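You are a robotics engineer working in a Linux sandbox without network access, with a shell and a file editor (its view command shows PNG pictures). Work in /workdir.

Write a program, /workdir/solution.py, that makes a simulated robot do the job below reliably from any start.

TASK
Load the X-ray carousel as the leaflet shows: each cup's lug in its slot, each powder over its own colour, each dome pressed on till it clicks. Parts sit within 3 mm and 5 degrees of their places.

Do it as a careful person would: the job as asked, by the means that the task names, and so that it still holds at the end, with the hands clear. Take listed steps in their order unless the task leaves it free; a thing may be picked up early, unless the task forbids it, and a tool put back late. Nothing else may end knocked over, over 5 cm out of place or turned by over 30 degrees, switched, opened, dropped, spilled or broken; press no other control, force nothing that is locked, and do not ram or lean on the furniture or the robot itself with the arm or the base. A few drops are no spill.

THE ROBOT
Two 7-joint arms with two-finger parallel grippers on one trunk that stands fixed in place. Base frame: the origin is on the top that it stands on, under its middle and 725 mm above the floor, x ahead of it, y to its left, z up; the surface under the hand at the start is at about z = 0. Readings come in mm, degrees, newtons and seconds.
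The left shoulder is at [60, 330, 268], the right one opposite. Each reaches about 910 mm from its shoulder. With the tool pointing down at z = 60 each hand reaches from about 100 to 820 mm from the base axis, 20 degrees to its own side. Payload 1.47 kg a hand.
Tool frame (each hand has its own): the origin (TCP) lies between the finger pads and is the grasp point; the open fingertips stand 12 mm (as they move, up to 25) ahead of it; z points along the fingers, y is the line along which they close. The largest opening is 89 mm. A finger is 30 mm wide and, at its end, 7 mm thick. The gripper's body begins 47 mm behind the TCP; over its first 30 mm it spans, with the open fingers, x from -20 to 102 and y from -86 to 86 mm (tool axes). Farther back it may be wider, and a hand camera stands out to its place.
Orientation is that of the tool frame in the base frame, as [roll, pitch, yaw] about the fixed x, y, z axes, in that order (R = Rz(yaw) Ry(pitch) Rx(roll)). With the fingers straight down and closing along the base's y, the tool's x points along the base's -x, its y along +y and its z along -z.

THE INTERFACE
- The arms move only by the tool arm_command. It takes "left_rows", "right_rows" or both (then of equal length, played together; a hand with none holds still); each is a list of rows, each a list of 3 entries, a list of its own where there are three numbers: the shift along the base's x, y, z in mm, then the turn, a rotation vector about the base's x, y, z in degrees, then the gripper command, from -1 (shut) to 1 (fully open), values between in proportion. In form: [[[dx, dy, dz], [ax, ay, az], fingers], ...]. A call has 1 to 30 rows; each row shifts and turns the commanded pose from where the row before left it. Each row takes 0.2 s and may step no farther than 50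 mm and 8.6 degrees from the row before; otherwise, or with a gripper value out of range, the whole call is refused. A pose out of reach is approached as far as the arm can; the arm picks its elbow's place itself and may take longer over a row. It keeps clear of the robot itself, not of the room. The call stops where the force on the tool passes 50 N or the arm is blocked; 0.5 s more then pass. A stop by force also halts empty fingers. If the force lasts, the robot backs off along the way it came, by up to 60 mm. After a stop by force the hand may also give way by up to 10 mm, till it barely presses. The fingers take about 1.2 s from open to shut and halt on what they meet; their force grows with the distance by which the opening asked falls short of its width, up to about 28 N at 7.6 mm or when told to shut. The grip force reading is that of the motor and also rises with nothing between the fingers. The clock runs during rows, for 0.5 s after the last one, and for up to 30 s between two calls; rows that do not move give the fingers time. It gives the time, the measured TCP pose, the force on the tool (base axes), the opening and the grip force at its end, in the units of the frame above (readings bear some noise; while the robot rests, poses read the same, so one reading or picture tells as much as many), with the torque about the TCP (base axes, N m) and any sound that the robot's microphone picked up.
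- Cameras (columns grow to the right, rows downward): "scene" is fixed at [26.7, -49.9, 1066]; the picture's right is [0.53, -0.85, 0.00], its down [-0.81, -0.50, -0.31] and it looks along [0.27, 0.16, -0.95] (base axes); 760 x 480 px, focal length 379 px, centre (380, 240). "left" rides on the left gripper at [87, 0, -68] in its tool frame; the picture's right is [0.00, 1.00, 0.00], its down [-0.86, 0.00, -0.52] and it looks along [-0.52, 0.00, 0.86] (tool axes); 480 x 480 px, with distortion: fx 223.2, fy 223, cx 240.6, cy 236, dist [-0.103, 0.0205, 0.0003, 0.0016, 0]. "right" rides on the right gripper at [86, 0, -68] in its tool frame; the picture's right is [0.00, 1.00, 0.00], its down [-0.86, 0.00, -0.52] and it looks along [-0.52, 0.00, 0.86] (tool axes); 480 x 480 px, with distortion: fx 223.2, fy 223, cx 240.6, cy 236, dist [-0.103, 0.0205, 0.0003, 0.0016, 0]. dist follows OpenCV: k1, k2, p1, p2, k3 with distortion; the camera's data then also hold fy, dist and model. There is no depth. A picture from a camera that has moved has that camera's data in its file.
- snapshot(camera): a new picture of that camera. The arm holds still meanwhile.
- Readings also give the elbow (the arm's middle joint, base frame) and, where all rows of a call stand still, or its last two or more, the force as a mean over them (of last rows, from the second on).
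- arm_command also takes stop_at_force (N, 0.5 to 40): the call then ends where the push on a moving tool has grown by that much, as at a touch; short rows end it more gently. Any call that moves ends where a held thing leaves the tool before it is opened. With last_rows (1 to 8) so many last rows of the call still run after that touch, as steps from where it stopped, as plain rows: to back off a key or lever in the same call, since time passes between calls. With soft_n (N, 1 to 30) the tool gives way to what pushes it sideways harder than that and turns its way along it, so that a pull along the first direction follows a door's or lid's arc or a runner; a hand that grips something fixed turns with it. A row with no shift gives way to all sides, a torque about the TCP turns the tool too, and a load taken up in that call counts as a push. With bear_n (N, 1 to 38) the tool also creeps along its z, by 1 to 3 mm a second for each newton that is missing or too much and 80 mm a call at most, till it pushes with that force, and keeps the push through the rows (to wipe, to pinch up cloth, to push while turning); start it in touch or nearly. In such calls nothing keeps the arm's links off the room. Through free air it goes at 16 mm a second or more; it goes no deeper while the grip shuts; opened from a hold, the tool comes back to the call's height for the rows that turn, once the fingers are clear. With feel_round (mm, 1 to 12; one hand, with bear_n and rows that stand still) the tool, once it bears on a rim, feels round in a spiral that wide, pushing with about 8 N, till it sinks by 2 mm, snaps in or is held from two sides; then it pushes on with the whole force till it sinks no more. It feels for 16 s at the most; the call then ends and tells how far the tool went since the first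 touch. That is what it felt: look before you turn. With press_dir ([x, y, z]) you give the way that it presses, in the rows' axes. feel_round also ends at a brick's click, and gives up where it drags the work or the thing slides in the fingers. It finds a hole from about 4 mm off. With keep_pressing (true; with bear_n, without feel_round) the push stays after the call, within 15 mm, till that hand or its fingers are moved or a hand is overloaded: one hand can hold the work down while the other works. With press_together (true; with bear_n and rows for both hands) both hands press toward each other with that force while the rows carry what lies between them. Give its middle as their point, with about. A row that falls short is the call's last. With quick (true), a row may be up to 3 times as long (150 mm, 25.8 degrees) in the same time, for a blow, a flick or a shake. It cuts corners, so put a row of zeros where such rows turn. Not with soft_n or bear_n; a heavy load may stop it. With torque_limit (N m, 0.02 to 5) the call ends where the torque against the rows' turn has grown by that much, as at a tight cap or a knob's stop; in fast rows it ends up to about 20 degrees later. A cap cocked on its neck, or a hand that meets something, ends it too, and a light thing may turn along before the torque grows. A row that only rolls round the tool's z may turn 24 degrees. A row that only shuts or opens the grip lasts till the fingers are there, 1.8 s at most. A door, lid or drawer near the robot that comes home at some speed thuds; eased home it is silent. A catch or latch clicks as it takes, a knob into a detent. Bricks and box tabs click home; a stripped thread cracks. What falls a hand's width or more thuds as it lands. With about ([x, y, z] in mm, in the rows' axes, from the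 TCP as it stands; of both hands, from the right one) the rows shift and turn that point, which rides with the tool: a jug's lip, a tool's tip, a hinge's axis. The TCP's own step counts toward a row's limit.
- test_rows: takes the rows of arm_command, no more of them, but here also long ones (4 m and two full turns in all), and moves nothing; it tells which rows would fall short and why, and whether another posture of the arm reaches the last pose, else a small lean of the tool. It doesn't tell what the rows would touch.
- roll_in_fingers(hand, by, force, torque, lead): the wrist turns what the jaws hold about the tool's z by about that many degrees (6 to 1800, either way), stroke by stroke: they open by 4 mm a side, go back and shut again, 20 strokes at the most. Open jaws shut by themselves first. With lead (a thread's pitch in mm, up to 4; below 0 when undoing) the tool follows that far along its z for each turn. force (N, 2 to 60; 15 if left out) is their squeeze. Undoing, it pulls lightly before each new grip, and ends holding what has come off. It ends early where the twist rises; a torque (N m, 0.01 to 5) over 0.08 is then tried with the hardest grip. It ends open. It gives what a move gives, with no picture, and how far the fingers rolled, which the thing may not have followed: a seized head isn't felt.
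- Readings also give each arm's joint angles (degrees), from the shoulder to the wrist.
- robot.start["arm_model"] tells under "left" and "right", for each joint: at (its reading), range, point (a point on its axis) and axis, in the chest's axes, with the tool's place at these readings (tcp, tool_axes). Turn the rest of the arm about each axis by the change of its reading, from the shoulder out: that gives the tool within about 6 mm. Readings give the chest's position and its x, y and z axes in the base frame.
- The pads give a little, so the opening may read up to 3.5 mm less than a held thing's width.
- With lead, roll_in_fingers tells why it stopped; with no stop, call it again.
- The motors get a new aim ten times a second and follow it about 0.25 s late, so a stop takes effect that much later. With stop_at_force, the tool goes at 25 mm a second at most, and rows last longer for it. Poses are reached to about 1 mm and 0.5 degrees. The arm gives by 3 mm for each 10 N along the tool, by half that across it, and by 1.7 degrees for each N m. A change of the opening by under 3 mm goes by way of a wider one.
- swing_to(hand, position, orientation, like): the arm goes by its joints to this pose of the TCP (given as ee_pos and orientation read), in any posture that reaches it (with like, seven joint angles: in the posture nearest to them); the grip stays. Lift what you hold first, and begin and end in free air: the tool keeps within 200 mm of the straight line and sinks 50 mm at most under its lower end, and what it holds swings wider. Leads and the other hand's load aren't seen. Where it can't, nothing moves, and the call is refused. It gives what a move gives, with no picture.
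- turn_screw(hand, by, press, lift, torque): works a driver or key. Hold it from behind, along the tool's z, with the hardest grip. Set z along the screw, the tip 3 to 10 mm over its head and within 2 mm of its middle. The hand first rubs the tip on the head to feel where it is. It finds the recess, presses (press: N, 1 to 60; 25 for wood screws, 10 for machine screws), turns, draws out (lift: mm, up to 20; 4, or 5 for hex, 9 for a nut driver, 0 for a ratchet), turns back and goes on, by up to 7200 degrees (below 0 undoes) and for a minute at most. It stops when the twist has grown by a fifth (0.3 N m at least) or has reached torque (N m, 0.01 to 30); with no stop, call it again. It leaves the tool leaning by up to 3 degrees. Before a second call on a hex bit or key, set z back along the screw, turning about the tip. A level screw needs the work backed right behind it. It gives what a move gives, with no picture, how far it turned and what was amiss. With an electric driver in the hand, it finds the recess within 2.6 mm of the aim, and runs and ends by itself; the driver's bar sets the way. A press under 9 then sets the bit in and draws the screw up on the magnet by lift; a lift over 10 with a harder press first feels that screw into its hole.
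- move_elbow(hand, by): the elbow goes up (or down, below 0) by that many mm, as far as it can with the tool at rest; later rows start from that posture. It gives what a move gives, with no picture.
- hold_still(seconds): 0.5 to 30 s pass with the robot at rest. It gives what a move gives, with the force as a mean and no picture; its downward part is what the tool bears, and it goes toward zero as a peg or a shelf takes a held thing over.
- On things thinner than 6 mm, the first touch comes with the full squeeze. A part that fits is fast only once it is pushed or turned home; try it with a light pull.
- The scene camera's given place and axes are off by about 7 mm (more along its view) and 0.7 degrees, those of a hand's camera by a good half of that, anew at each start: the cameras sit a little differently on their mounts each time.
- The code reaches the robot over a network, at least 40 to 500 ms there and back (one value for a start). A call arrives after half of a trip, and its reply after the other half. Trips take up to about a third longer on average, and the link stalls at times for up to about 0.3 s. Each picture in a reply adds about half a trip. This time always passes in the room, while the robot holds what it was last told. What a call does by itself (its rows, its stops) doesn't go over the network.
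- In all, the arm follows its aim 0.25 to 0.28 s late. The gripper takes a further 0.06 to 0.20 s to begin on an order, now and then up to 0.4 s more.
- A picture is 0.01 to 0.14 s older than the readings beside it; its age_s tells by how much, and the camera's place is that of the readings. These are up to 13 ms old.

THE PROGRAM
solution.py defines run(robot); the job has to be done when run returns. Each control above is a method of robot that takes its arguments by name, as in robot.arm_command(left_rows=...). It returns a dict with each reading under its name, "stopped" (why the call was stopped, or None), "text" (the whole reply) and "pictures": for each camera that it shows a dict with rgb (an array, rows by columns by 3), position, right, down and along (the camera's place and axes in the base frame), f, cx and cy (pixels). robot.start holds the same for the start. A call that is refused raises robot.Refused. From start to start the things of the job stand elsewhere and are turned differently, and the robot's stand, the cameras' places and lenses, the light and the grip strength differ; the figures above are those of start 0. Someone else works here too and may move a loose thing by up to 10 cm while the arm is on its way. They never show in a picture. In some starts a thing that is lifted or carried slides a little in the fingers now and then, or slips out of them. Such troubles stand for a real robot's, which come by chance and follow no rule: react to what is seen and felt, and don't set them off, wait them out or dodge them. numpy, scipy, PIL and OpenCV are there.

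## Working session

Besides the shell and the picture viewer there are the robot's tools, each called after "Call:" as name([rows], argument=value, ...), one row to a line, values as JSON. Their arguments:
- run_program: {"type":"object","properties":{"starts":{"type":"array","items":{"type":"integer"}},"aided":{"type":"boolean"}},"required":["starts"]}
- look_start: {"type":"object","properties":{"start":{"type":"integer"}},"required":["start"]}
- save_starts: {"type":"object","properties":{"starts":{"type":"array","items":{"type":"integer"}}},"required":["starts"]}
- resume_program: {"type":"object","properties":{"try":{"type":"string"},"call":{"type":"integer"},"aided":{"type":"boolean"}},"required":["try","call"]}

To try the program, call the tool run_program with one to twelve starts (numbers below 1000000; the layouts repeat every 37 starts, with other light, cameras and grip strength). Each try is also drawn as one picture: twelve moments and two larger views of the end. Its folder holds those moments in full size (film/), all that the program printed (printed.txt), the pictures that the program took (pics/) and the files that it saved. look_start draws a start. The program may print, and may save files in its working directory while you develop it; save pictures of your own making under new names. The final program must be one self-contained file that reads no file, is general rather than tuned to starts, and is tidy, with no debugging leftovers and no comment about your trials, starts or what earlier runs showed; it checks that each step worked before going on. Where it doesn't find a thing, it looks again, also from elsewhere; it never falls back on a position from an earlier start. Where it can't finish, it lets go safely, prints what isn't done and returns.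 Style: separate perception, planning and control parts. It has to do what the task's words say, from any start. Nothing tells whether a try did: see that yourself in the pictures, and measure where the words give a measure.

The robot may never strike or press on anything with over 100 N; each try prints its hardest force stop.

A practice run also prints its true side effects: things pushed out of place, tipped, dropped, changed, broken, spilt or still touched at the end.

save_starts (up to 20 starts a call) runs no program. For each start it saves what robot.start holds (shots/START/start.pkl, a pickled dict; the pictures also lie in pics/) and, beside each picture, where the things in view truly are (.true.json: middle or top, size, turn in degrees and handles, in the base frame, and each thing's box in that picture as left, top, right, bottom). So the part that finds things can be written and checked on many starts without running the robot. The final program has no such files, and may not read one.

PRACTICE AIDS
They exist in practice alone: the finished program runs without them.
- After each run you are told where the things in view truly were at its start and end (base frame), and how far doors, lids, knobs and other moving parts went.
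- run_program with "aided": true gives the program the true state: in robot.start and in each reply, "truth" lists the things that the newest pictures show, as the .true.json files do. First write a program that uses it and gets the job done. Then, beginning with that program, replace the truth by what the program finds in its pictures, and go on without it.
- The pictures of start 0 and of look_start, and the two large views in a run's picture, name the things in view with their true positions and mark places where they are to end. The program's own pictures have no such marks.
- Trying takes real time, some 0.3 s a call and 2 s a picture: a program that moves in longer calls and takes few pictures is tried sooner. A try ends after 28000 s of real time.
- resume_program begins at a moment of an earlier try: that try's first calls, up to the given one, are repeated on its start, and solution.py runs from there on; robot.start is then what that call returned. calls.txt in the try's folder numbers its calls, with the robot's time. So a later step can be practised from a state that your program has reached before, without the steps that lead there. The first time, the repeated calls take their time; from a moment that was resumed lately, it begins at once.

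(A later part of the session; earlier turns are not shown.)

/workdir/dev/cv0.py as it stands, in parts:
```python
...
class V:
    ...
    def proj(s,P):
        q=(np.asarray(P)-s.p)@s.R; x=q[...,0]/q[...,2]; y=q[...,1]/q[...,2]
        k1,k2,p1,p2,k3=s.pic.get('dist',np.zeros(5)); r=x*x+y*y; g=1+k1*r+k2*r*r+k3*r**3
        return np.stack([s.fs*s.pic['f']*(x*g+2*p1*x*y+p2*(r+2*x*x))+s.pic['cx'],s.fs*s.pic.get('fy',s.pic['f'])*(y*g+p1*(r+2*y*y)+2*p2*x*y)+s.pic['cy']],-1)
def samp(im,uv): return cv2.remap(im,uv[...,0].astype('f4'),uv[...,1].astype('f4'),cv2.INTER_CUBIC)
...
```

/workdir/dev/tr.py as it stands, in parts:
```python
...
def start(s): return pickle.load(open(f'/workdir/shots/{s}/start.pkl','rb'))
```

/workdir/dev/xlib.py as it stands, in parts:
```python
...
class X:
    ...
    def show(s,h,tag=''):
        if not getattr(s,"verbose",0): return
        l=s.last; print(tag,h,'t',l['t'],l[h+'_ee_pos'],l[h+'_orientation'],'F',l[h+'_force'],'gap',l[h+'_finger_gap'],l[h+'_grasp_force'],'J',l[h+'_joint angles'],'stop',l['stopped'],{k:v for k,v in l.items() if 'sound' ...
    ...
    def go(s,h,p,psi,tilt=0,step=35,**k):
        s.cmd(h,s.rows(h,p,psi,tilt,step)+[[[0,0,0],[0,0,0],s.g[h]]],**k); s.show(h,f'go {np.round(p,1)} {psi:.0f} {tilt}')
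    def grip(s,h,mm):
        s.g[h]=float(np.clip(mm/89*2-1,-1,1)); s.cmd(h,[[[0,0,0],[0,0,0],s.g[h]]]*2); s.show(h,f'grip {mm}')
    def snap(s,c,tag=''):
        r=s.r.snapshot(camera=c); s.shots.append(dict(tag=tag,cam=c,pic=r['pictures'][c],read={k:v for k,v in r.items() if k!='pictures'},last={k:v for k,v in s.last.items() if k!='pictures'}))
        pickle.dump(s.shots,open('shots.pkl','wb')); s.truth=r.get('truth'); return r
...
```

View /workdir/m.png

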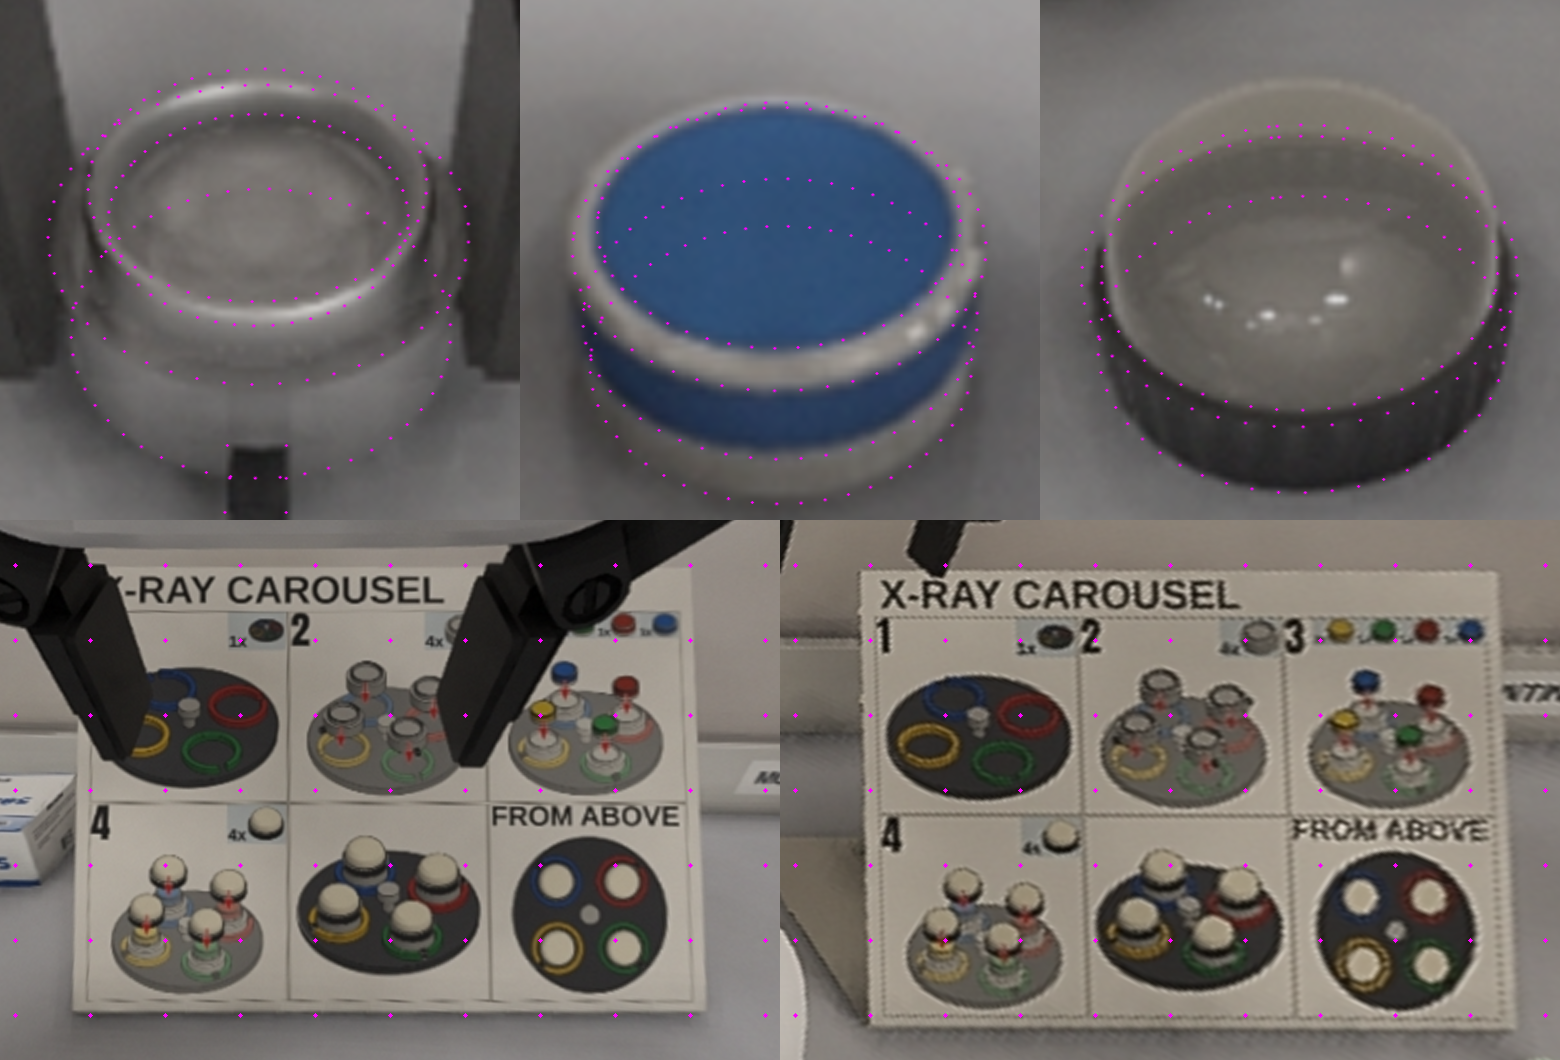

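```bash
cd /workdir/dev; cat > g5.py <<'EOF'
from cv0 import *; from tr import *
def plane(v,O,A,B,ar,br,k,step):
    b,a=np.mgrid[br[1]:br[0]:-k,ar[0]:ar[1]:k]; P=np.array(O)+a[...,None]*np.array(A)+b[...,None]*np.array(B)
    im=(255*(samp(v.rgb,v.proj(P))[:,:,::-1].clip(0,255)/255)**.7).astype('uint8').copy()
    for aa in range(-2000,2000,step):
        for bb in range(-2000,2000,step): cv2.circle(im,(int((aa-ar[0])/k),int((br[1]-bb)/k)),3 if aa==0 or bb==0 else 1,(255,0,255),-1)
    return im[:480,:400]
o=[]
o.append(plane(V(start(1)['pictures']['scene']),(0,0,0),(1,0,0),(0,0,1),(-250,250),(-50,550),1.25,50))
o.append(plane(V(start(30)['pictures']['scene']),(0,0,0),(1,0,0),(0,0,1),(-200,200),(-50,430),1,50))
o.append(plane(V(start(6)['pictures']['scene']),(0,0,115),(1,0,0),(0,1,0),(-200,200),(-240,240),1,50))
o.append(plane(V(start(21)['pictures']['scene']),(0,0,0),(1,0,0),(0,0,1),(-600,600),(-100,1340),3,100))
for s,h,ax in ((1,'left',0),(33,'left',0),(24,'left',1),(26,'left',1)):
    d=start(s); o.append(plane(V(d['pictures']['scene']),d[h+'_ee_pos'],[(-1,0,0),(0,1,0)][ax],(0,0,1),(-200,200),(-100,380),1,50))
cv2.imwrite('../m.png',np.vstack([np.hstack(o[:4]),np.hstack(o[4:])]))
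EOF
python3 g5.py
```

```text
(no output)
```

View /workdir/m.png

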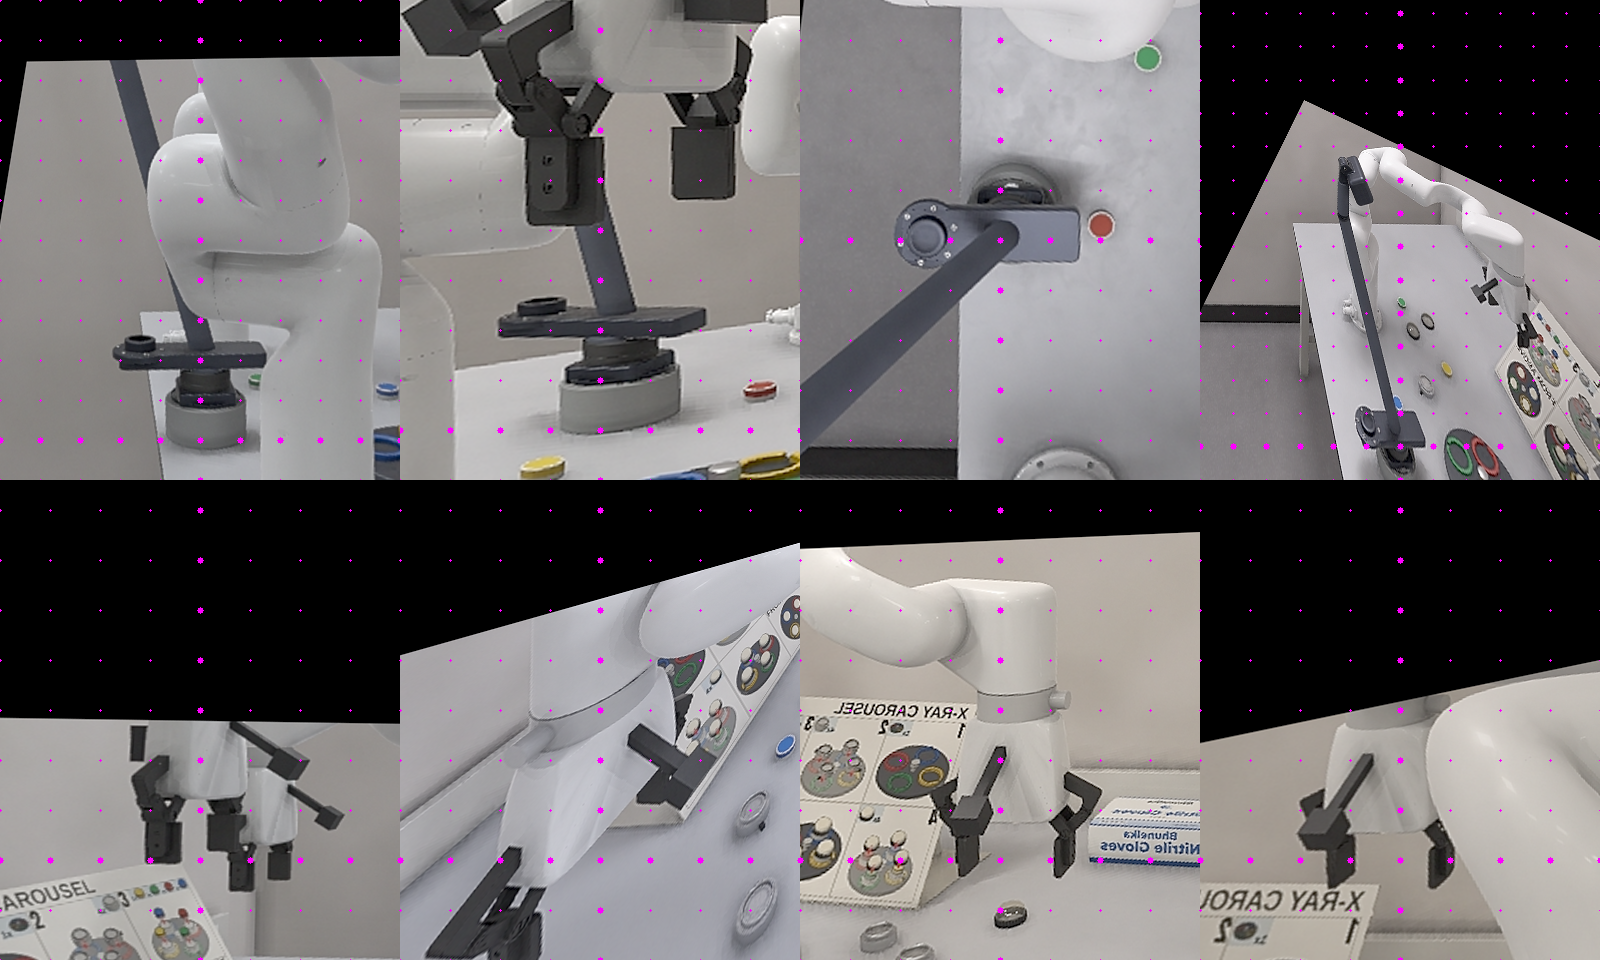

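```bash
cd /workdir && cat > dev/e4.py <<'EOF'
def U(a): return np.array([np.cos(np.radians(a)),np.sin(np.radians(a))])
def run(robot):
    x=X(robot); h='right'
    def st(tag,ref=(0,0)):
        l=x.last; print(' ',tag,'t',l['t'],(np.array(l[h+'_ee_pos'])-[*ref,0]).round(1),l[h+'_orientation'],'F',l[h+'_force'],'gap',l[h+'_finger_gap'],[ln[:230] for ln in l['text'].split('\n') if not ln.startswith(('left','right_','right joints','chest','t:','stopped'))])
    def rel(d,n=1,**k): x.last=robot.arm_command(right_rows=[[(np.array(d)/n).tolist(),[0,0,0],x.g[h]]]*n,**k)
    def tr(name,near):
        x.snap('scene','truth'); t=min([t for t in x.truth if name in t['name']],key=lambda t:np.linalg.norm(np.array(t['centre'][:2])-near)); print('TRUTH',name,t['centre'],t['yaw'],t['tilt'],t['foot_top_z']); return t
    x.last=robot.swing_to(hand='left',position=[200,650,300],orientation=[180,0,60],like=[-60,-20,0,130,0,70,0]); print('swing',x.last['t'],x.last['left_joint angles'],x.last['left_ee_pos'])
    x.go(h,[280,-130,100],45); x.grip(h,62)
    t=tr('cup',[225,61]); p=np.array(t['centre'][:2])-4*U(t['yaw'])
    x.go(h,[*p,70],t['yaw']); x.go(h,[*p,31],t['yaw']); x.grip(h,0); z0=x.last[h+'_ee_pos'][2]; st('grip'); x.snap(h,'held'); rel([0,0,60],3)
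    c=tr('carousel',[0,0]); C=np.array(c['centre'][:2]); a=c['yaw']+135; ring=C+53*U(a)
    x.go(h,[*ring,90],a)
    def trials(z,L):
        for off,da,mode in L:
            x.go(h,[*(ring+off),z+10],a+da); st(f'{off} {da} {mode} seat {z:.1f}\n    from',ring)
            if mode=='plain': rel([0,0,-15],10,stop_at_force=10)
            if mode=='bear': rel([0,0,0],10,bear_n=8)
            if mode=='soft': rel([0,0,0],10,bear_n=8,soft_n=1.5)
            if mode=='softstop': rel([0,0,-15],10,stop_at_force=10,soft_n=1.5)
            if mode=='feel': rel([0,0,0],5,bear_n=10,feel_round=4)
            st('  to  ',ring); rel([0,0,10])
        x.snap(h,'held')
    trials(z0+12,[((1.5,0),0,'plain'),((1.5,0),0,'bear'),((0,-1.5),0,'soft'),((-1.5,0),0,'softstop'),((0,0),6,'plain'),((0,0),-9,'bear'),((0,3),0,'feel'),((0,0),0,'bear')])
    rel([0,0,-15],10,stop_at_force=6); x.grip(h,56); rel([0,0,50],3); tr('cup',ring); c=tr('carousel',[0,0])
    t=tr('blue',[0,0]); p=np.array(t['centre'][:2])
    x.go(h,[*p,90],0); x.go(h,[*p,31],0); x.grip(h,0); z0=x.last[h+'_ee_pos'][2]; st('grip'); x.snap(h,'held'); rel([0,0,60],3); x.go(h,[*ring,90],a)
    trials(z0+29,[((1.5,0),0,'plain'),((1.5,0),0,'bear'),((0,-1.5),0,'soft'),((-1.5,0),0,'softstop'),((0,3),0,'feel'),((0,0),0,'bear')])
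    rel([0,0,-15],10,stop_at_force=6); x.grip(h,56); rel([0,0,50],3); tr('blue',ring); c=tr('carousel',[0,0])
    t=tr('dome',[467,-183]); p=np.array(t['centre'][:2])
    x.go(h,[350,-150,100],130);x.go(h,[*p,80],130); x.go(h,[*p,26],130); x.grip(h,0); z0=x.last[h+'_ee_pos'][2]; st('grip'); x.snap(h,'held'); rel([0,0,60],3); x.go(h,[350,-150,100],130); x.go(h,[*ring,90],a)
    trials(z0+28,[((3,0),0,'plain'),((0,2),0,'bear')])
    x.grip(h,56); rel([0,0,50],3); tr('dome',ring)
EOF
cat dev/xlib.py dev/e4.py > solution.py
```

```text
(no output)
```

Call:
run_program(starts=[40,77], aided=true)

```text
start 40: the program ran to its end; ended at 162 s after 91 calls; force stops 0; side effects: none; picture: runs/007_start40/film.png
truly, at the start (base frame, mm): sample carousel middle [269.0, -117.0, 19.0], turned -91.0 degrees; sample cup middle [124.0, 19.0, 11.0], turned -93.0 degrees; blue powder sample middle [388.0, -346.0, 7.0], turned 64.0 degrees; sample cup middle [94.0, 111.0, 11.0], turned 107.0 degrees; sample cup middle [225.0, 61.0, 11.0], turned 118.0 degrees; green powder sample middle [299.0, -401.0, 7.0], turned 122.0 degrees; sample cup middle [375.0, 176.0, 11.0], turned 37.0 degrees; yellow powder sample middle [268.0, -546.0, 7.0], turned 17.0 degrees; sample dome middle [455.0, 346.0, 12.0], turned 107.0 degrees; sample dome middle [353.0, 322.0, 12.0], turned 170.0 degrees; sample dome middle [187.0, -293.0, 12.0], turned -101.0 degrees; sample dome middle [467.0, -183.0, 12.0], turned 180.0 degrees; leaflet middle [628.0, -31.0, 133.0], turned -87.0 degrees; box of nitrile gloves middle [700.0, 380.0, 33.0], turned -86.0 degrees
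truly, at the end (base frame, mm): sample carousel middle [268.0, -114.0, 19.0], turned -93.0 degrees; sample cup middle [124.0, 19.0, 11.0], turned -93.0 degrees; blue powder sample middle [308.0, -78.0, 19.0], turned 108.0 degrees; sample cup middle [94.0, 111.0, 11.0], turned 107.0 degrees; red powder sample middle [118.0, -400.0, 7.0], turned -21.0 degrees; sample cup middle [240.0, 58.0, 11.0], turned 117.0 degrees; green powder sample middle [299.0, -401.0, 7.0], turned 122.0 degrees; sample cup middle [375.0, 176.0, 11.0], turned 37.0 degrees; yellow powder sample middle [268.0, -546.0, 7.0], turned 17.0 degrees; sample dome middle [455.0, 346.0, 12.0], turned 107.0 degrees; sample dome middle [353.0, 322.0, 12.0], turned 170.0 degrees; sample dome middle [187.0, -293.0, 12.0], turned -101.0 degrees; sample dome middle [308.0, -78.0, 24.0], turned 101.0 degrees; leaflet middle [628.0, -31.0, 133.0], turned -87.0 degrees
, 45.6] F [5.0, -2.1, 8.3] gap 0.2 ['the right tool went since the first touch: [-1.5, -5.6, 0.1]']
  (0, 0) 0 bear seat 42.8
    from t 68.7 [-0.8  0.2 53.1] [179.7, -0.2, 44.3] F [-0.6, 0.0, -0.7] gap 0.2 []
    to   t 71.3 [-0.4 -0.2 36.4] [179.7, -0.1, 44.3] F [-1.7, -1.7, 6.5] gap 0.2 []
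TRUTH cup [240.0, 58.0, 11.0] 117.0 0 [0.0, 22.0]
TRUTH carousel [268.0, -115.0, 19.0] -92.0 0 [0.0, 38.0]
TRUTH blue [388.0, -346.0, 7.0] 64.0 0 [0.0, 14.0]
  grip t 83.6 [ 385.9 -345.6   33.1] [179.9, 0.0, -0.1] F [0.6, 1.0, 0.8] gap 29.8 []
  (1.5, 0) 0 plain seat 62.1
    from t 88.4 [ 1.1  0.4 74.2] [-179.9, 0.1, 44.0] F [-0.1, -0.1, 0.4] gap 29.8 []
    to   t 91.0 [ 1.8  1.9 58.8] [-179.9, 0.1, 44.0] F [1.1, -0.1, 0.2] gap 29.8 []
  (1.5, 0) 0 bear seat 62.1
    from t 92.9 [ 0.9 -1.  72. ] [-179.9, 0.1, 44.0] F [0.2, -0.6, 0.2] gap 29.8 []
    to   t 95.5 [ 1.6  0.2 44.8] [180.0, 0.0, 44.0] F [-2.9, -2.4, 9.6] gap 29.8 []
  (0, -1.5) 0 soft seat 62.1
    from t 97.4 [ 0.8 -2.8 71.8] [-179.9, 0.1, 44.0] F [-0.7, -0.9, -0.4] gap 29.8 []
    to   t 100.0 [ 1.3 -1.2 45. ] [-179.9, -0.1, 44.0] F [-2.8, -1.5, 10.2] gap 29.8 []
  (-1.5, 0) 0 softstop seat 62.1
    from t 101.9 [-1.6 -0.6 71. ] [179.7, -0.2, 44.0] F [-1.1, -0.1, -1.0] gap 29.8 []
    to   t 104.5 [-2.  -0.5 56. ] [179.7, -0.2, 44.0] F [0.6, 0.7, 0.1] gap 29.8 []
  (0, 3) 0 feel seat 62.1
    from t 106.4 [-0.2  3.3 72.1] [-179.9, 0.1, 44.0] F [-0.2, -0.2, 0.8] gap 29.8 []
    to   t 125.2 [ 0.4  3.7 44.6] [-179.7, -0.4, 44.7] F [-2.1, -0.2, 9.2] gap 29.8 ['the right tool went since the first touch: [0.1, -0.2, 0.0]']
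  (0, 0) 0 bear seat 62.1
    from t 127.0 [-1.6  1.1 72.1] [180.0, 0.1, 43.9] F [0.8, -0.3, -0.3] gap 29.8 []
    to   t 129.7 [-1.1  1.8 44.7] [179.9, 0.0, 43.9] F [-1.7, -2.4, 10.3] gap 29.8 []
TRUTH blue [308.0, -78.0, 19.0] 108.0 0 [12.0, 26.0]
TRUTH carousel [268.0, -114.0, 19.0] -93.0 0 [0.0, 38.0]
TRUTH dome [467.0, -183.0, 12.0] 180.0 0 [0.0, 25.0]
  grip t 143.7 [ 466.4 -183.    28.5] [180.0, -0.1, 129.9] F [-1.1, -0.7, 2.5] gap 43.7 []
  (3, 0) 0 plain seat 56.5
    from t 151.0 [ 3.8 -0.1 67.5] [-179.9, 0.1, 43.7] F [-0.5, -0.1, -0.6] gap 43.7 []
    to   t 153.6 [ 3.7 -0.2 51.5] [-179.9, 0.0, 43.7] F [0.1, -0.1, -0.3] gap 43.7 []
  (0, 2) 0 bear seat 56.5
    from t 155.5 [-0.3  2.5 66.8] [-179.9, 0.1, 44.2] F [0.5, 0.2, -0.4] gap 43.1 []
    to   t 158.1 [ 0.3  2.3 42.9] [-180.0, 0.0, 44.1] F [-0.5, -4.3, 9.6] gap 43.1 []
TRUTH dome [308.0, -78.0, 24.0] 101.0 0 [12.0, 37.0]

start 77: the program ran to its end; ended at 161 s after 91 calls; force stops 0; side effects: none; picture: runs/007_start77/film.png
truly, at the start (base frame, mm): sample carousel middle [269.0, -117.0, 19.0], turned -91.0 degrees; sample cup middle [124.0, 19.0, 11.0], turned -93.0 degrees; blue powder sample middle [388.0, -346.0, 7.0], turned 64.0 degrees; sample cup middle [94.0, 111.0, 11.0], turned 107.0 degrees; sample cup middle [225.0, 61.0, 11.0], turned 118.0 degrees; green powder sample middle [299.0, -401.0, 7.0], turned 122.0 degrees; sample cup middle [375.0, 176.0, 11.0], turned 37.0 degrees; yellow powder sample middle [268.0, -546.0, 7.0], turned 17.0 degrees; sample dome middle [455.0, 346.0, 12.0], turned 107.0 degrees; sample dome middle [353.0, 322.0, 12.0], turned 170.0 degrees; sample dome middle [187.0, -293.0, 12.0], turned -101.0 degrees; sample dome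 middle [467.0, -183.0, 12.0], turned 180.0 degrees; leaflet middle [628.0, -31.0, 133.0], turned -87.0 degrees
truly, at the end (base frame, mm): sample carousel middle [269.0, -117.0, 19.0], turned -90.0 degrees; sample cup middle [124.0, 19.0, 11.0], turned -93.0 degrees; blue powder sample middle [306.0, -83.0, 39.0], turned 113.0 degrees; sample cup middle [94.0, 111.0, 11.0], turned 107.0 degrees; red powder sample middle [118.0, -400.0, 7.0], turned -21.0 degrees; sample cup middle [309.0, -78.0, 27.0], turned 56.0 degrees; green powder sample middle [299.0, -401.0, 7.0], turned 122.0 degrees; sample cup middle [375.0, 176.0, 11.0], turned 37.0 degrees; yellow powder sample middle [268.0, -546.0, 7.0], turned 17.0 degrees; sample dome middle [455.0, 346.0, 12.0], turned 107.0 degrees; sample dome middle [353.0, 322.0, 12.0], turned 170.0 degrees; sample dome middle [187.0, -293.0, 12.0], turned -101.0 degrees; sample dome middle [306.0, -83.0, 43.0], turned 106.0 degrees; leaflet middle [628.0, -31.0, 133.0], turned -87.0 degrees
 [0.4, 0.0, 0.9] gap 43.9 ['the right tool went since the first touch: [-2.7, -3.8, -6.1]']
  (0, 0) 0 bear seat 43.5
    from t 65.7 [-0.7  0.4 54.5] [180.0, 0.0, 44.1] F [0.1, -0.3, 0.0] gap 43.9 []
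    to   t 68.6 [-1.2 -0.  44.9] [-180.0, 0.2, 44.1] F [-2.2, -2.9, 7.6] gap 43.9 []
TRUTH cup [309.0, -77.0, 26.0] 44.0 8 [12.0, 41.0]
TRUTH carousel [269.0, -117.0, 19.0] -90.0 0 [0.0, 38.0]
TRUTH blue [388.0, -346.0, 7.0] 64.0 0 [0.0, 14.0]
  grip t 82.9 [ 385.9 -346.7   32.1] [-179.7, 0.1, -0.1] F [-0.1, -0.2, -0.2] gap 29.9 []
  (1.5, 0) 0 plain seat 61.1
    from t 88.6 [ 1.5 -0.3 72.4] [179.8, 0.1, 44.0] F [0.8, -0.2, -0.8] gap 29.9 []
    to   t 90.7 [ 3.8  1.8 66.3] [179.8, 0.0, 43.9] F [0.5, 0.4, 0.5] gap 29.9 []
  (1.5, 0) 0 bear seat 61.1
    from t 93.0 [ 0.9  1.3 72.2] [-179.7, 0.0, 44.0] F [0.3, 0.3, 0.2] gap 29.9 []
    to   t 95.9 [ 2.   2.3 66. ] [-179.8, -0.4, 43.9] F [1.2, -0.2, 6.6] gap 29.9 []
  (0, -1.5) 0 soft seat 61.1
    from t 98.2 [-0.2 -0.2 71.6] [179.8, -0.3, 43.9] F [0.8, -0.4, 0.2] gap 29.9 []
    to   t 101.0 [-1.3 -0.8 61.1] [179.8, -0.3, 43.8] F [-1.3, -1.3, 7.4] gap 29.9 []
  (-1.5, 0) 0 softstop seat 61.1
    from t 103.2 [-0.8 -0.4 70.7] [-179.7, 0.2, 43.8] F [0.1, 0.5, 0.1] gap 29.9 []
    to   t 106.0 [-1.2 -0.5 61.2] [-179.7, 0.1, 43.9] F [-0.6, 0.0, 0.9] gap 29.9 []
  (0, 3) 0 feel seat 61.1
    from t 108.3 [-1.   3.7 70.6] [-179.7, 0.2, 43.9] F [-0.3, 0.1, 0.0] gap 29.9 []
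    to   t 118.2 [-1.9 -0.1 60.9] [-179.8, 0.2, 44.0] F [0.4, -0.7, 1.5] gap 29.9 ['the right tool went since the first touch: [-1.6, -4.4, -5.1]']
  (0, 0) 0 bear seat 61.1
    from t 120.5 [ 0.2 -0.1 71.4] [-179.8, 0.2, 44.0] F [0.8, 0.0, -0.2] gap 29.9 []
    to   t 123.3 [ 0.9  1.3 65.1] [-180.0, -0.1, 43.9] F [-0.6, -1.5, 7.2] gap 29.9 []
TRUTH blue [306.0, -79.0, 36.0] 103.0 0 [29.0, 43.0]
TRUTH carousel [269.0, -117.0, 19.0] -90.0 0 [0.0, 38.0]
TRUTH dome [467.0, -183.0, 12.0] 180.0 0 [0.0, 25.0]
  grip t 139.9 [ 466.2 -184.7   28.3] [-179.9, 0.1, 130.4] F [-0.9, -0.9, 2.5] gap 43.8 []
  (3, 0) 0 plain seat 56.3
    from t 148.4 [ 0.7  1.5 67.4] [-179.8, -0.2, 43.6] F [0.3, -0.2, 0.3] gap 43.8 []
    to   t 151.1 [ 1.7  1.  59. ] [-179.4, -0.1, 43.7] F [-2.6, -0.5, 2.3] gap 43.8 []
  (0, 2) 0 bear seat 56.3
    from t 153.4 [-0.1  2.1 66.1] [-179.8, 0.3, 44.2] F [1.0, 0.0, -0.3] gap 43.8 []
    to   t 156.2 [ 0.1  1.4 56.1] [179.9, 0.5, 44.1] F [-3.1, -4.6, 8.3] gap 43.8 ['heard: snap']
TRUTH dome [306.0, -83.0, 43.0] 106.0 9 [26.0, 60.0]
```

```bash
cd /workdir; ls -l --time-style=full-iso runs/007*/film.png | cut -c 30-; head -7 runs/007_start40/printed.txt | cut -c1-150; head -26 runs/007_start77/printed.txt | cut -c1-125
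```

```text
295 1970-01-01 00:00:00.000000000 +0000 runs/007_start40/film.png
195 1970-01-01 00:00:00.000000000 +0000 runs/007_start77/film.png
swing 3.6 [-61.4, -25.5, -4.2, 129.6, -1.8, 75.7, -4.8] [199.2, 650.7, 299.7]
TRUTH cup [225.0, 61.0, 11.0] 118.0 0 [0.0, 22.0]
  grip t 16.0 [226.5  55.   30.8] [179.6, -0.1, 117.8] F [-0.2, 0.3, -0.3] gap 44.1 []
TRUTH carousel [269.0, -117.0, 19.0] -91.0 0 [0.0, 38.0]
STOP stopped in row 7 (right hand): the held thing left the tool; the comma
  (1.5, 0) 0 plain seat 42.8
    from t 21.4 [ 1.6 -0.4 53.1] [-179.9, -0.1, 44.0] F [-0.5, -0.2, -0.4] gap 0.2 []
swing 3.6 [-63.3, -25.3, -2.6, 129.5, -1.0, 75.9, -5.5] [199.8, 650.0, 299.8]
TRUTH cup [225.0, 61.0, 11.0] 118.0 0 [0.0, 22.0]
  grip t 17.6 [227.3  56.8  31.5] [-180.0, -0.2, 117.9] F [0.0, 0.2, -0.3] gap 43.9 []
TRUTH carousel [269.0, -117.0, 19.0] -91.0 0 [0.0, 38.0]
  (1.5, 0) 0 plain seat 43.5
    from t 24.5 [ 2.  -0.  52.8] [179.8, 0.0, 44.0] F [0.5, 1.3, -0.2] gap 43.9 []
    to   t 26.8 [ 0.1  0.3 47.2] [179.8, 0.0, 44.0] F [-0.8, 0.1, 3.1] gap 43.9 []
  (1.5, 0) 0 bear seat 43.5
    from t 29.0 [ 1.  -0.3 53.6] [-179.7, -0.2, 44.1] F [0.2, 0.4, -0.6] gap 43.9 []
    to   t 31.8 [ 0.4  0.5 47.5] [-179.7, -0.2, 44.2] F [-2.8, -1.0, 5.9] gap 43.9 []
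  (0, -1.5) 0 soft seat 43.5
    from t 34.1 [ 0.2 -0.9 53.2] [179.9, 0.5, 44.1] F [0.5, -0.4, -0.6] gap 43.9 []
    to   t 37.0 [-0.6 -0.5 46.3] [180.0, 0.4, 44.1] F [-2.2, -1.6, 8.2] gap 43.9 []
  (-1.5, 0) 0 softstop seat 43.5
    from t 39.2 [-1.3  0.3 53.3] [179.8, 0.0, 44.1] F [0.2, 0.4, -0.9] gap 43.9 []
    to   t 41.6 [-0.9 -0.4 46.3] [179.8, 0.1, 44.1] F [-0.3, -1.0, 0.8] gap 43.9 []
  (0, 0) 6 plain seat 43.5
    from t 43.9 [ 0.6  1.2 53.8] [179.8, 0.0, 49.8] F [1.0, -0.7, -0.5] gap 43.9 []
    to   t 46.3 [-0.4  0.4 47.1] [179.8, 0.0, 49.8] F [0.3, -0.1, -0.6] gap 43.9 []
  (0, 0) -9 bear seat 43.5
    from t 48.7 [ 0.6 -0.8 53.1] [-179.7, -0.1, 35.3] F [-0.4, 0.4, -0.6] gap 43.9 []
    to   t 51.6 [-0.3 -0.5 46.7] [-179.7, -0.1, 35.4] F [-3.0, -0.7, 5.1] gap 43.9 []
  (0, 3) 0 feel seat 43.5
    from t 54.0 [-0.5  3.2 53.4] [179.8, 0.0, 43.7] F [-0.3, 0.6, -0.5] gap 43.9 []
    to   t 63.5 [-1.9 -0.7 43. ] [179.9, 0.8, 44.3] F [0.4, 0.0, 0.9] gap 43.9 ['the right tool went since the first touch: [
  (0, 0) 0 bear seat 43.5
```

```bash
cd /workdir && cat > dev/e5.py <<'EOF'
def run(robot):
    x=X(robot); h='right'
    x.go('left',[300,400,300],100); x.go(h,[400,-330,200],0)
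    def test(name,mk,n=8,**k):
        P=[np.array(x.last[h+'_ee_pos'])]; t0=x.last['t']; D=[]
        for i in range(n):
            rows=mk(i); x.last=robot.arm_command(right_rows=[[list(map(float,d)),[0,0,0],1] for d in rows],**k); P.append(np.array(x.last[h+'_ee_pos'])); D.append(P[-1]-P[-2]-np.sum(rows,0))
        print(name,'dt',round((x.last['t']-t0)/n,2),'mean',np.mean(D,0).round(2),'rms',np.std(D,0).round(2),np.round(D[:3],1).tolist())
    test('0.04',lambda i:[[.04,0,0]]); test('0.15',lambda i:[[.15,0,0]]); test('0.3',lambda i:[[.3,0,0]]); test('1',lambda i:[[0,0,1]],16)
    test('5x0.15',lambda i:[[0,0,.15]]*5); test('5x1',lambda i:[[0,0,1]]*5)
    test('5x1 stop',lambda i:[[0,0,-1]]*5,stop_at_force=3)
    test('5x1 soft',lambda i:[[0,0,1]]*5,soft_n=2)
    test('bear1',lambda i:[[0,0,0]],bear_n=1); test('bear3',lambda i:[[0,0,0]],bear_n=3);test('bear2x2',lambda i:[[0,0,0]]*2,5,bear_n=2)
    x.go(h,[400,-330,150],0)
    for r,t in ((190,0),(170,0),(150,0),(150,10),(130,15),(110,15),(110,20),(90,20),(90,25),(90,30),(90,40)):
        x.last['right_ee_pos']=x.last['right_ee_pos']
        print(r,t,robot.test_rows(right_rows=x.rows(h,[60+r,-330,30],0,-t,step=50))['text'][22:150])
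    x.verbose=1
    x.go(h,[300,-480,150],-30); x.go(h,[60+130*.5,-330-130*.866,100],-60,-30); x.go(h,[60+95*.5,-330-95*.866,50],-60,-30); x.go(h,[300,-480,150],-30); x.go(h,[230,-330,80],0);x.go(h,[500,-330,80],0); x.go(h,[500,-330,80],170); x.go(h,[500,-330,80],0)
    x.last=robot.move_elbow(hand=h,by=200); x.show(h,'elbow')
EOF
cat dev/xlib.py dev/e5.py > solution.py
```

```text
(no output)
```

Call:
run_program(starts=[3], aided=true)

```text
start 3: the program ran to its end; ended at 180 s after 117 calls; force stops 0; side effects: none; picture: runs/008_start3/film.png
truly, at the start (base frame, mm): sample carousel middle [269.0, -117.0, 19.0], turned -91.0 degrees; sample cup middle [124.0, 19.0, 11.0], turned -93.0 degrees; blue powder sample middle [388.0, -346.0, 7.0], turned 64.0 degrees; sample cup middle [94.0, 111.0, 11.0], turned 107.0 degrees; red powder sample middle [118.0, -400.0, 7.0], turned -21.0 degrees; sample cup middle [225.0, 61.0, 11.0], turned 118.0 degrees; green powder sample middle [299.0, -401.0, 7.0], turned 122.0 degrees; sample cup middle [375.0, 176.0, 11.0], turned 37.0 degrees; yellow powder sample middle [268.0, -546.0, 7.0], turned 17.0 degrees; sample dome middle [455.0, 346.0, 12.0], turned 107.0 degrees; sample dome middle [353.0, 322.0, 12.0], turned 170.0 degrees; sample dome middle [187.0, -293.0, 12.0], turned -101.0 degrees; sample dome middle [467.0, -183.0, 12.0], turned 180.0 degrees; leaflet middle [628.0, -31.0, 133.0], turned -87.0 degrees; box of nitrile gloves middle [700.0, 380.0, 33.0], turned -86.0 degrees
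truly, at the end (base frame, mm): sample carousel middle [269.0, -117.0, 19.0], turned -91.0 degrees; sample cup middle [124.0, 19.0, 11.0], turned -93.0 degrees; blue powder sample middle [388.0, -346.0, 7.0], turned 64.0 degrees; sample cup middle [94.0, 111.0, 11.0], turned 107.0 degrees; sample cup middle [225.0, 61.0, 11.0], turned 118.0 degrees; green powder sample middle [299.0, -401.0, 7.0], turned 122.0 degrees; sample cup middle [375.0, 176.0, 11.0], turned 37.0 degrees; sample dome middle [455.0, 346.0, 12.0], turned 107.0 degrees; sample dome middle [353.0, 322.0, 12.0], turned 170.0 degrees; sample dome middle [187.0, -293.0, 12.0], turned -101.0 degrees; sample dome middle [467.0, -183.0, 12.0], turned 180.0 degrees; leaflet middle [628.0, -31.0, 133.0], turned -87.0 degrees
0.05  0.07 -0.07] rms [0.34 0.31 0.37] [[0.4, 0.0, -0.4], [-0.3, -0.3, -0.3], [0.3, 0.8, 0.7]]
bear1 dt 1.12 mean [-0.02 -0.01 -0.44] rms [0.2  0.13 0.58] [[0.0, 0.0, -0.1], [0.0, 0.0, 0.0], [-0.3, 0.2, -1.4]]
bear3 dt 1.12 mean [-0.04  0.02 -1.19] rms [0.14 0.22 0.39] [[0.0, 0.2, -1.2], [0.0, 0.0, -0.9], [0.0, -0.3, -1.0]]
bear2x2 dt 1.32 mean [ 0.08 -0.18 -1.6 ] rms [0.21 0.38 0.59] [[0.0, -0.1, -2.0], [0.0, 0.2, -1.0], [0.0, -0.1, -1.9]]
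190 0 
170 0 short: row 5 (row 5: joint 4 at its end (1 is at the shoulder); short by 9.0 mm and 0.0 degrees; another posture of the arm reac
150 0 short: row 5 (row 5: the arm would meet the robot's body; short by 41.0 mm and 0.0 degrees; another posture of the arm reaches t
150 10 
130 15 
110 15 
110 20 
90 20 short: row 6 (row 6: the arm would meet the robot's body; short by 13.0 mm and 1.0 degrees; no clear posture reaches the last po
90 25 
90 30 
90 40 
go [ 300 -480  150] -30 0 right t 155.1 [299.6, -480.3, 150.6] [180.0, 0.0, -29.9] F [0.1, -1.0, -0.6] gap 88.7 0.0 J [0.6, -37.7, -32.8, 158.8, -23.4, 56.6, 16.9] stop None {}
go [ 125.  -442.6  100. ] -60 -30 right t 157.3 [124.8, -439.9, 99.9] [-179.9, 30.0, -60.0] F [0.3, 0.2, 0.0] gap 88.7 0.0 J [-20.0, -40.8, -43.8, 166.6, -21.5, 78.4, 22.0] stop None {}
go [ 107.5 -412.3   50. ] -60 -30 right t 158.9 [107.5, -413.5, 50.0] [-179.9, 30.0, -60.0] F [-0.6, 0.4, 0.4] gap 88.7 0.0 J [-23.5, -37.4, -47.6, 175.3, -27.2, 67.8, 21.3] stop None {}
go [ 300 -480  150] -30 0 right t 161.4 [301.2, -481.4, 149.5] [179.6, -0.1, -30.2] F [-0.2, 0.0, 0.2] gap 88.7 0.0 J [1.7, -37.4, -33.7, 158.6, -24.3, 56.4, 18.0] stop None {}
go [ 230 -330   80] 0 0 right t 163.7 [231.6, -330.2, 79.2] [-179.8, -0.2, 0.2] F [-0.7, 0.7, -0.7] gap 88.7 0.1 J [36.5, -81.2, -57.4, 181.2, -57.5, 80.3, 37.3] stop None {}
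go [ 500 -330   80] 0 0 right t 166.7 [498.6, -328.7, 81.0] [179.9, 0.1, -0.2] F [0.3, -0.1, -0.1] gap 88.7 0.1 J [101.6, -52.6, -94.5, 129.2, -61.4, 64.5, 42.8] stop None {}
go [ 500 -330   80] 170 0 right t 172.4 [499.5, -331.7, 81.5] [179.9, 0.0, 170.2] F [-0.3, 0.4, -0.3] gap 88.7 0.1 J [101.1, -73.3, -87.0, 127.8, -74.8, 82.0, -121.9] stop None {}
go [ 500 -330   80] 0 0 right t 178.2 [499.7, -328.3, 78.3] [-179.6, -0.1, -0.1] F [0.0, -0.3, 0.8] gap 88.7 0.1 J [101.6, -53.3, -94.8, 129.3, -62.0, 64.2, 42.8] stop None {}
elbow right t 180.0 [499.7, -328.4, 78.5] [-179.7, 0.1, -0.1] F [1.0, 0.5, 0.6] gap 88.7 0.0 J [124.5, -14.9, -124.5, 133.7, -19.0, 39.4, 14.1] stop None {}
```

```bash
cd /workdir; head -14 runs/008_start3/printed.txt | cut -c1-170
```

```text
0.04 dt 1.14 mean [-0.08 -0.04  0.02] rms [0.1  0.1  0.07] [[-0.3, -0.3, 0.2], [-0.0, 0.0, 0.0], [-0.0, 0.0, 0.0]]
0.15 dt 1.11 mean [ 0.01 -0.09 -0.15] rms [0.33 0.45 0.44] [[-0.2, 0.0, 0.0], [0.2, -1.2, -1.3], [0.8, 0.5, 0.1]]
0.3 dt 1.11 mean [-0.    0.01  0.09] rms [0.53 0.18 0.16] [[-0.3, 0.0, 0.0], [-0.3, 0.0, 0.0], [0.7, 0.4, 0.5]]
1 dt 1.12 mean [0.02 0.02 0.  ] rms [0.28 0.41 0.36] [[-0.2, -0.1, 0.2], [0.0, 0.0, -1.0], [0.1, -0.1, 0.7]]
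5x0.15 dt 1.91 mean [-0.02 -0.02 -0.27] rms [0.07 0.08 0.53] [[-0.1, 0.0, 0.2], [-0.1, -0.1, -0.8], [0.0, 0.0, 0.3]]
5x1 dt 1.91 mean [-0.04 -0.05  0.04] rms [0.33 0.67 0.46] [[0.1, -0.2, 0.4], [-0.4, 0.1, 0.0], [0.5, 0.2, -0.4]]
5x1 stop dt 1.91 mean [0.06 0.03 0.04] rms [0.32 0.77 0.73] [[-0.3, 1.1, -0.2], [0.4, -0.4, 0.2], [0.4, -1.0, -0.8]]
5x1 soft dt 1.91 mean [ 0.05  0.07 -0.07] rms [0.34 0.31 0.37] [[0.4, 0.0, -0.4], [-0.3, -0.3, -0.3], [0.3, 0.8, 0.7]]
bear1 dt 1.12 mean [-0.02 -0.01 -0.44] rms [0.2  0.13 0.58] [[0.0, 0.0, -0.1], [0.0, 0.0, 0.0], [-0.3, 0.2, -1.4]]
bear3 dt 1.12 mean [-0.04  0.02 -1.19] rms [0.14 0.22 0.39] [[0.0, 0.2, -1.2], [0.0, 0.0, -0.9], [0.0, -0.3, -1.0]]
bear2x2 dt 1.32 mean [ 0.08 -0.18 -1.6 ] rms [0.21 0.38 0.59] [[0.0, -0.1, -2.0], [0.0, 0.2, -1.0], [0.0, -0.1, -1.9]]
190 0 
170 0 short: row 5 (row 5: joint 4 at its end (1 is at the shoulder); short by 9.0 mm and 0.0 degrees; another posture of the arm reac
150 0 short: row 5 (row 5: the arm would meet the robot's body; short by 41.0 mm and 0.0 degrees; another posture of the arm reaches t
```

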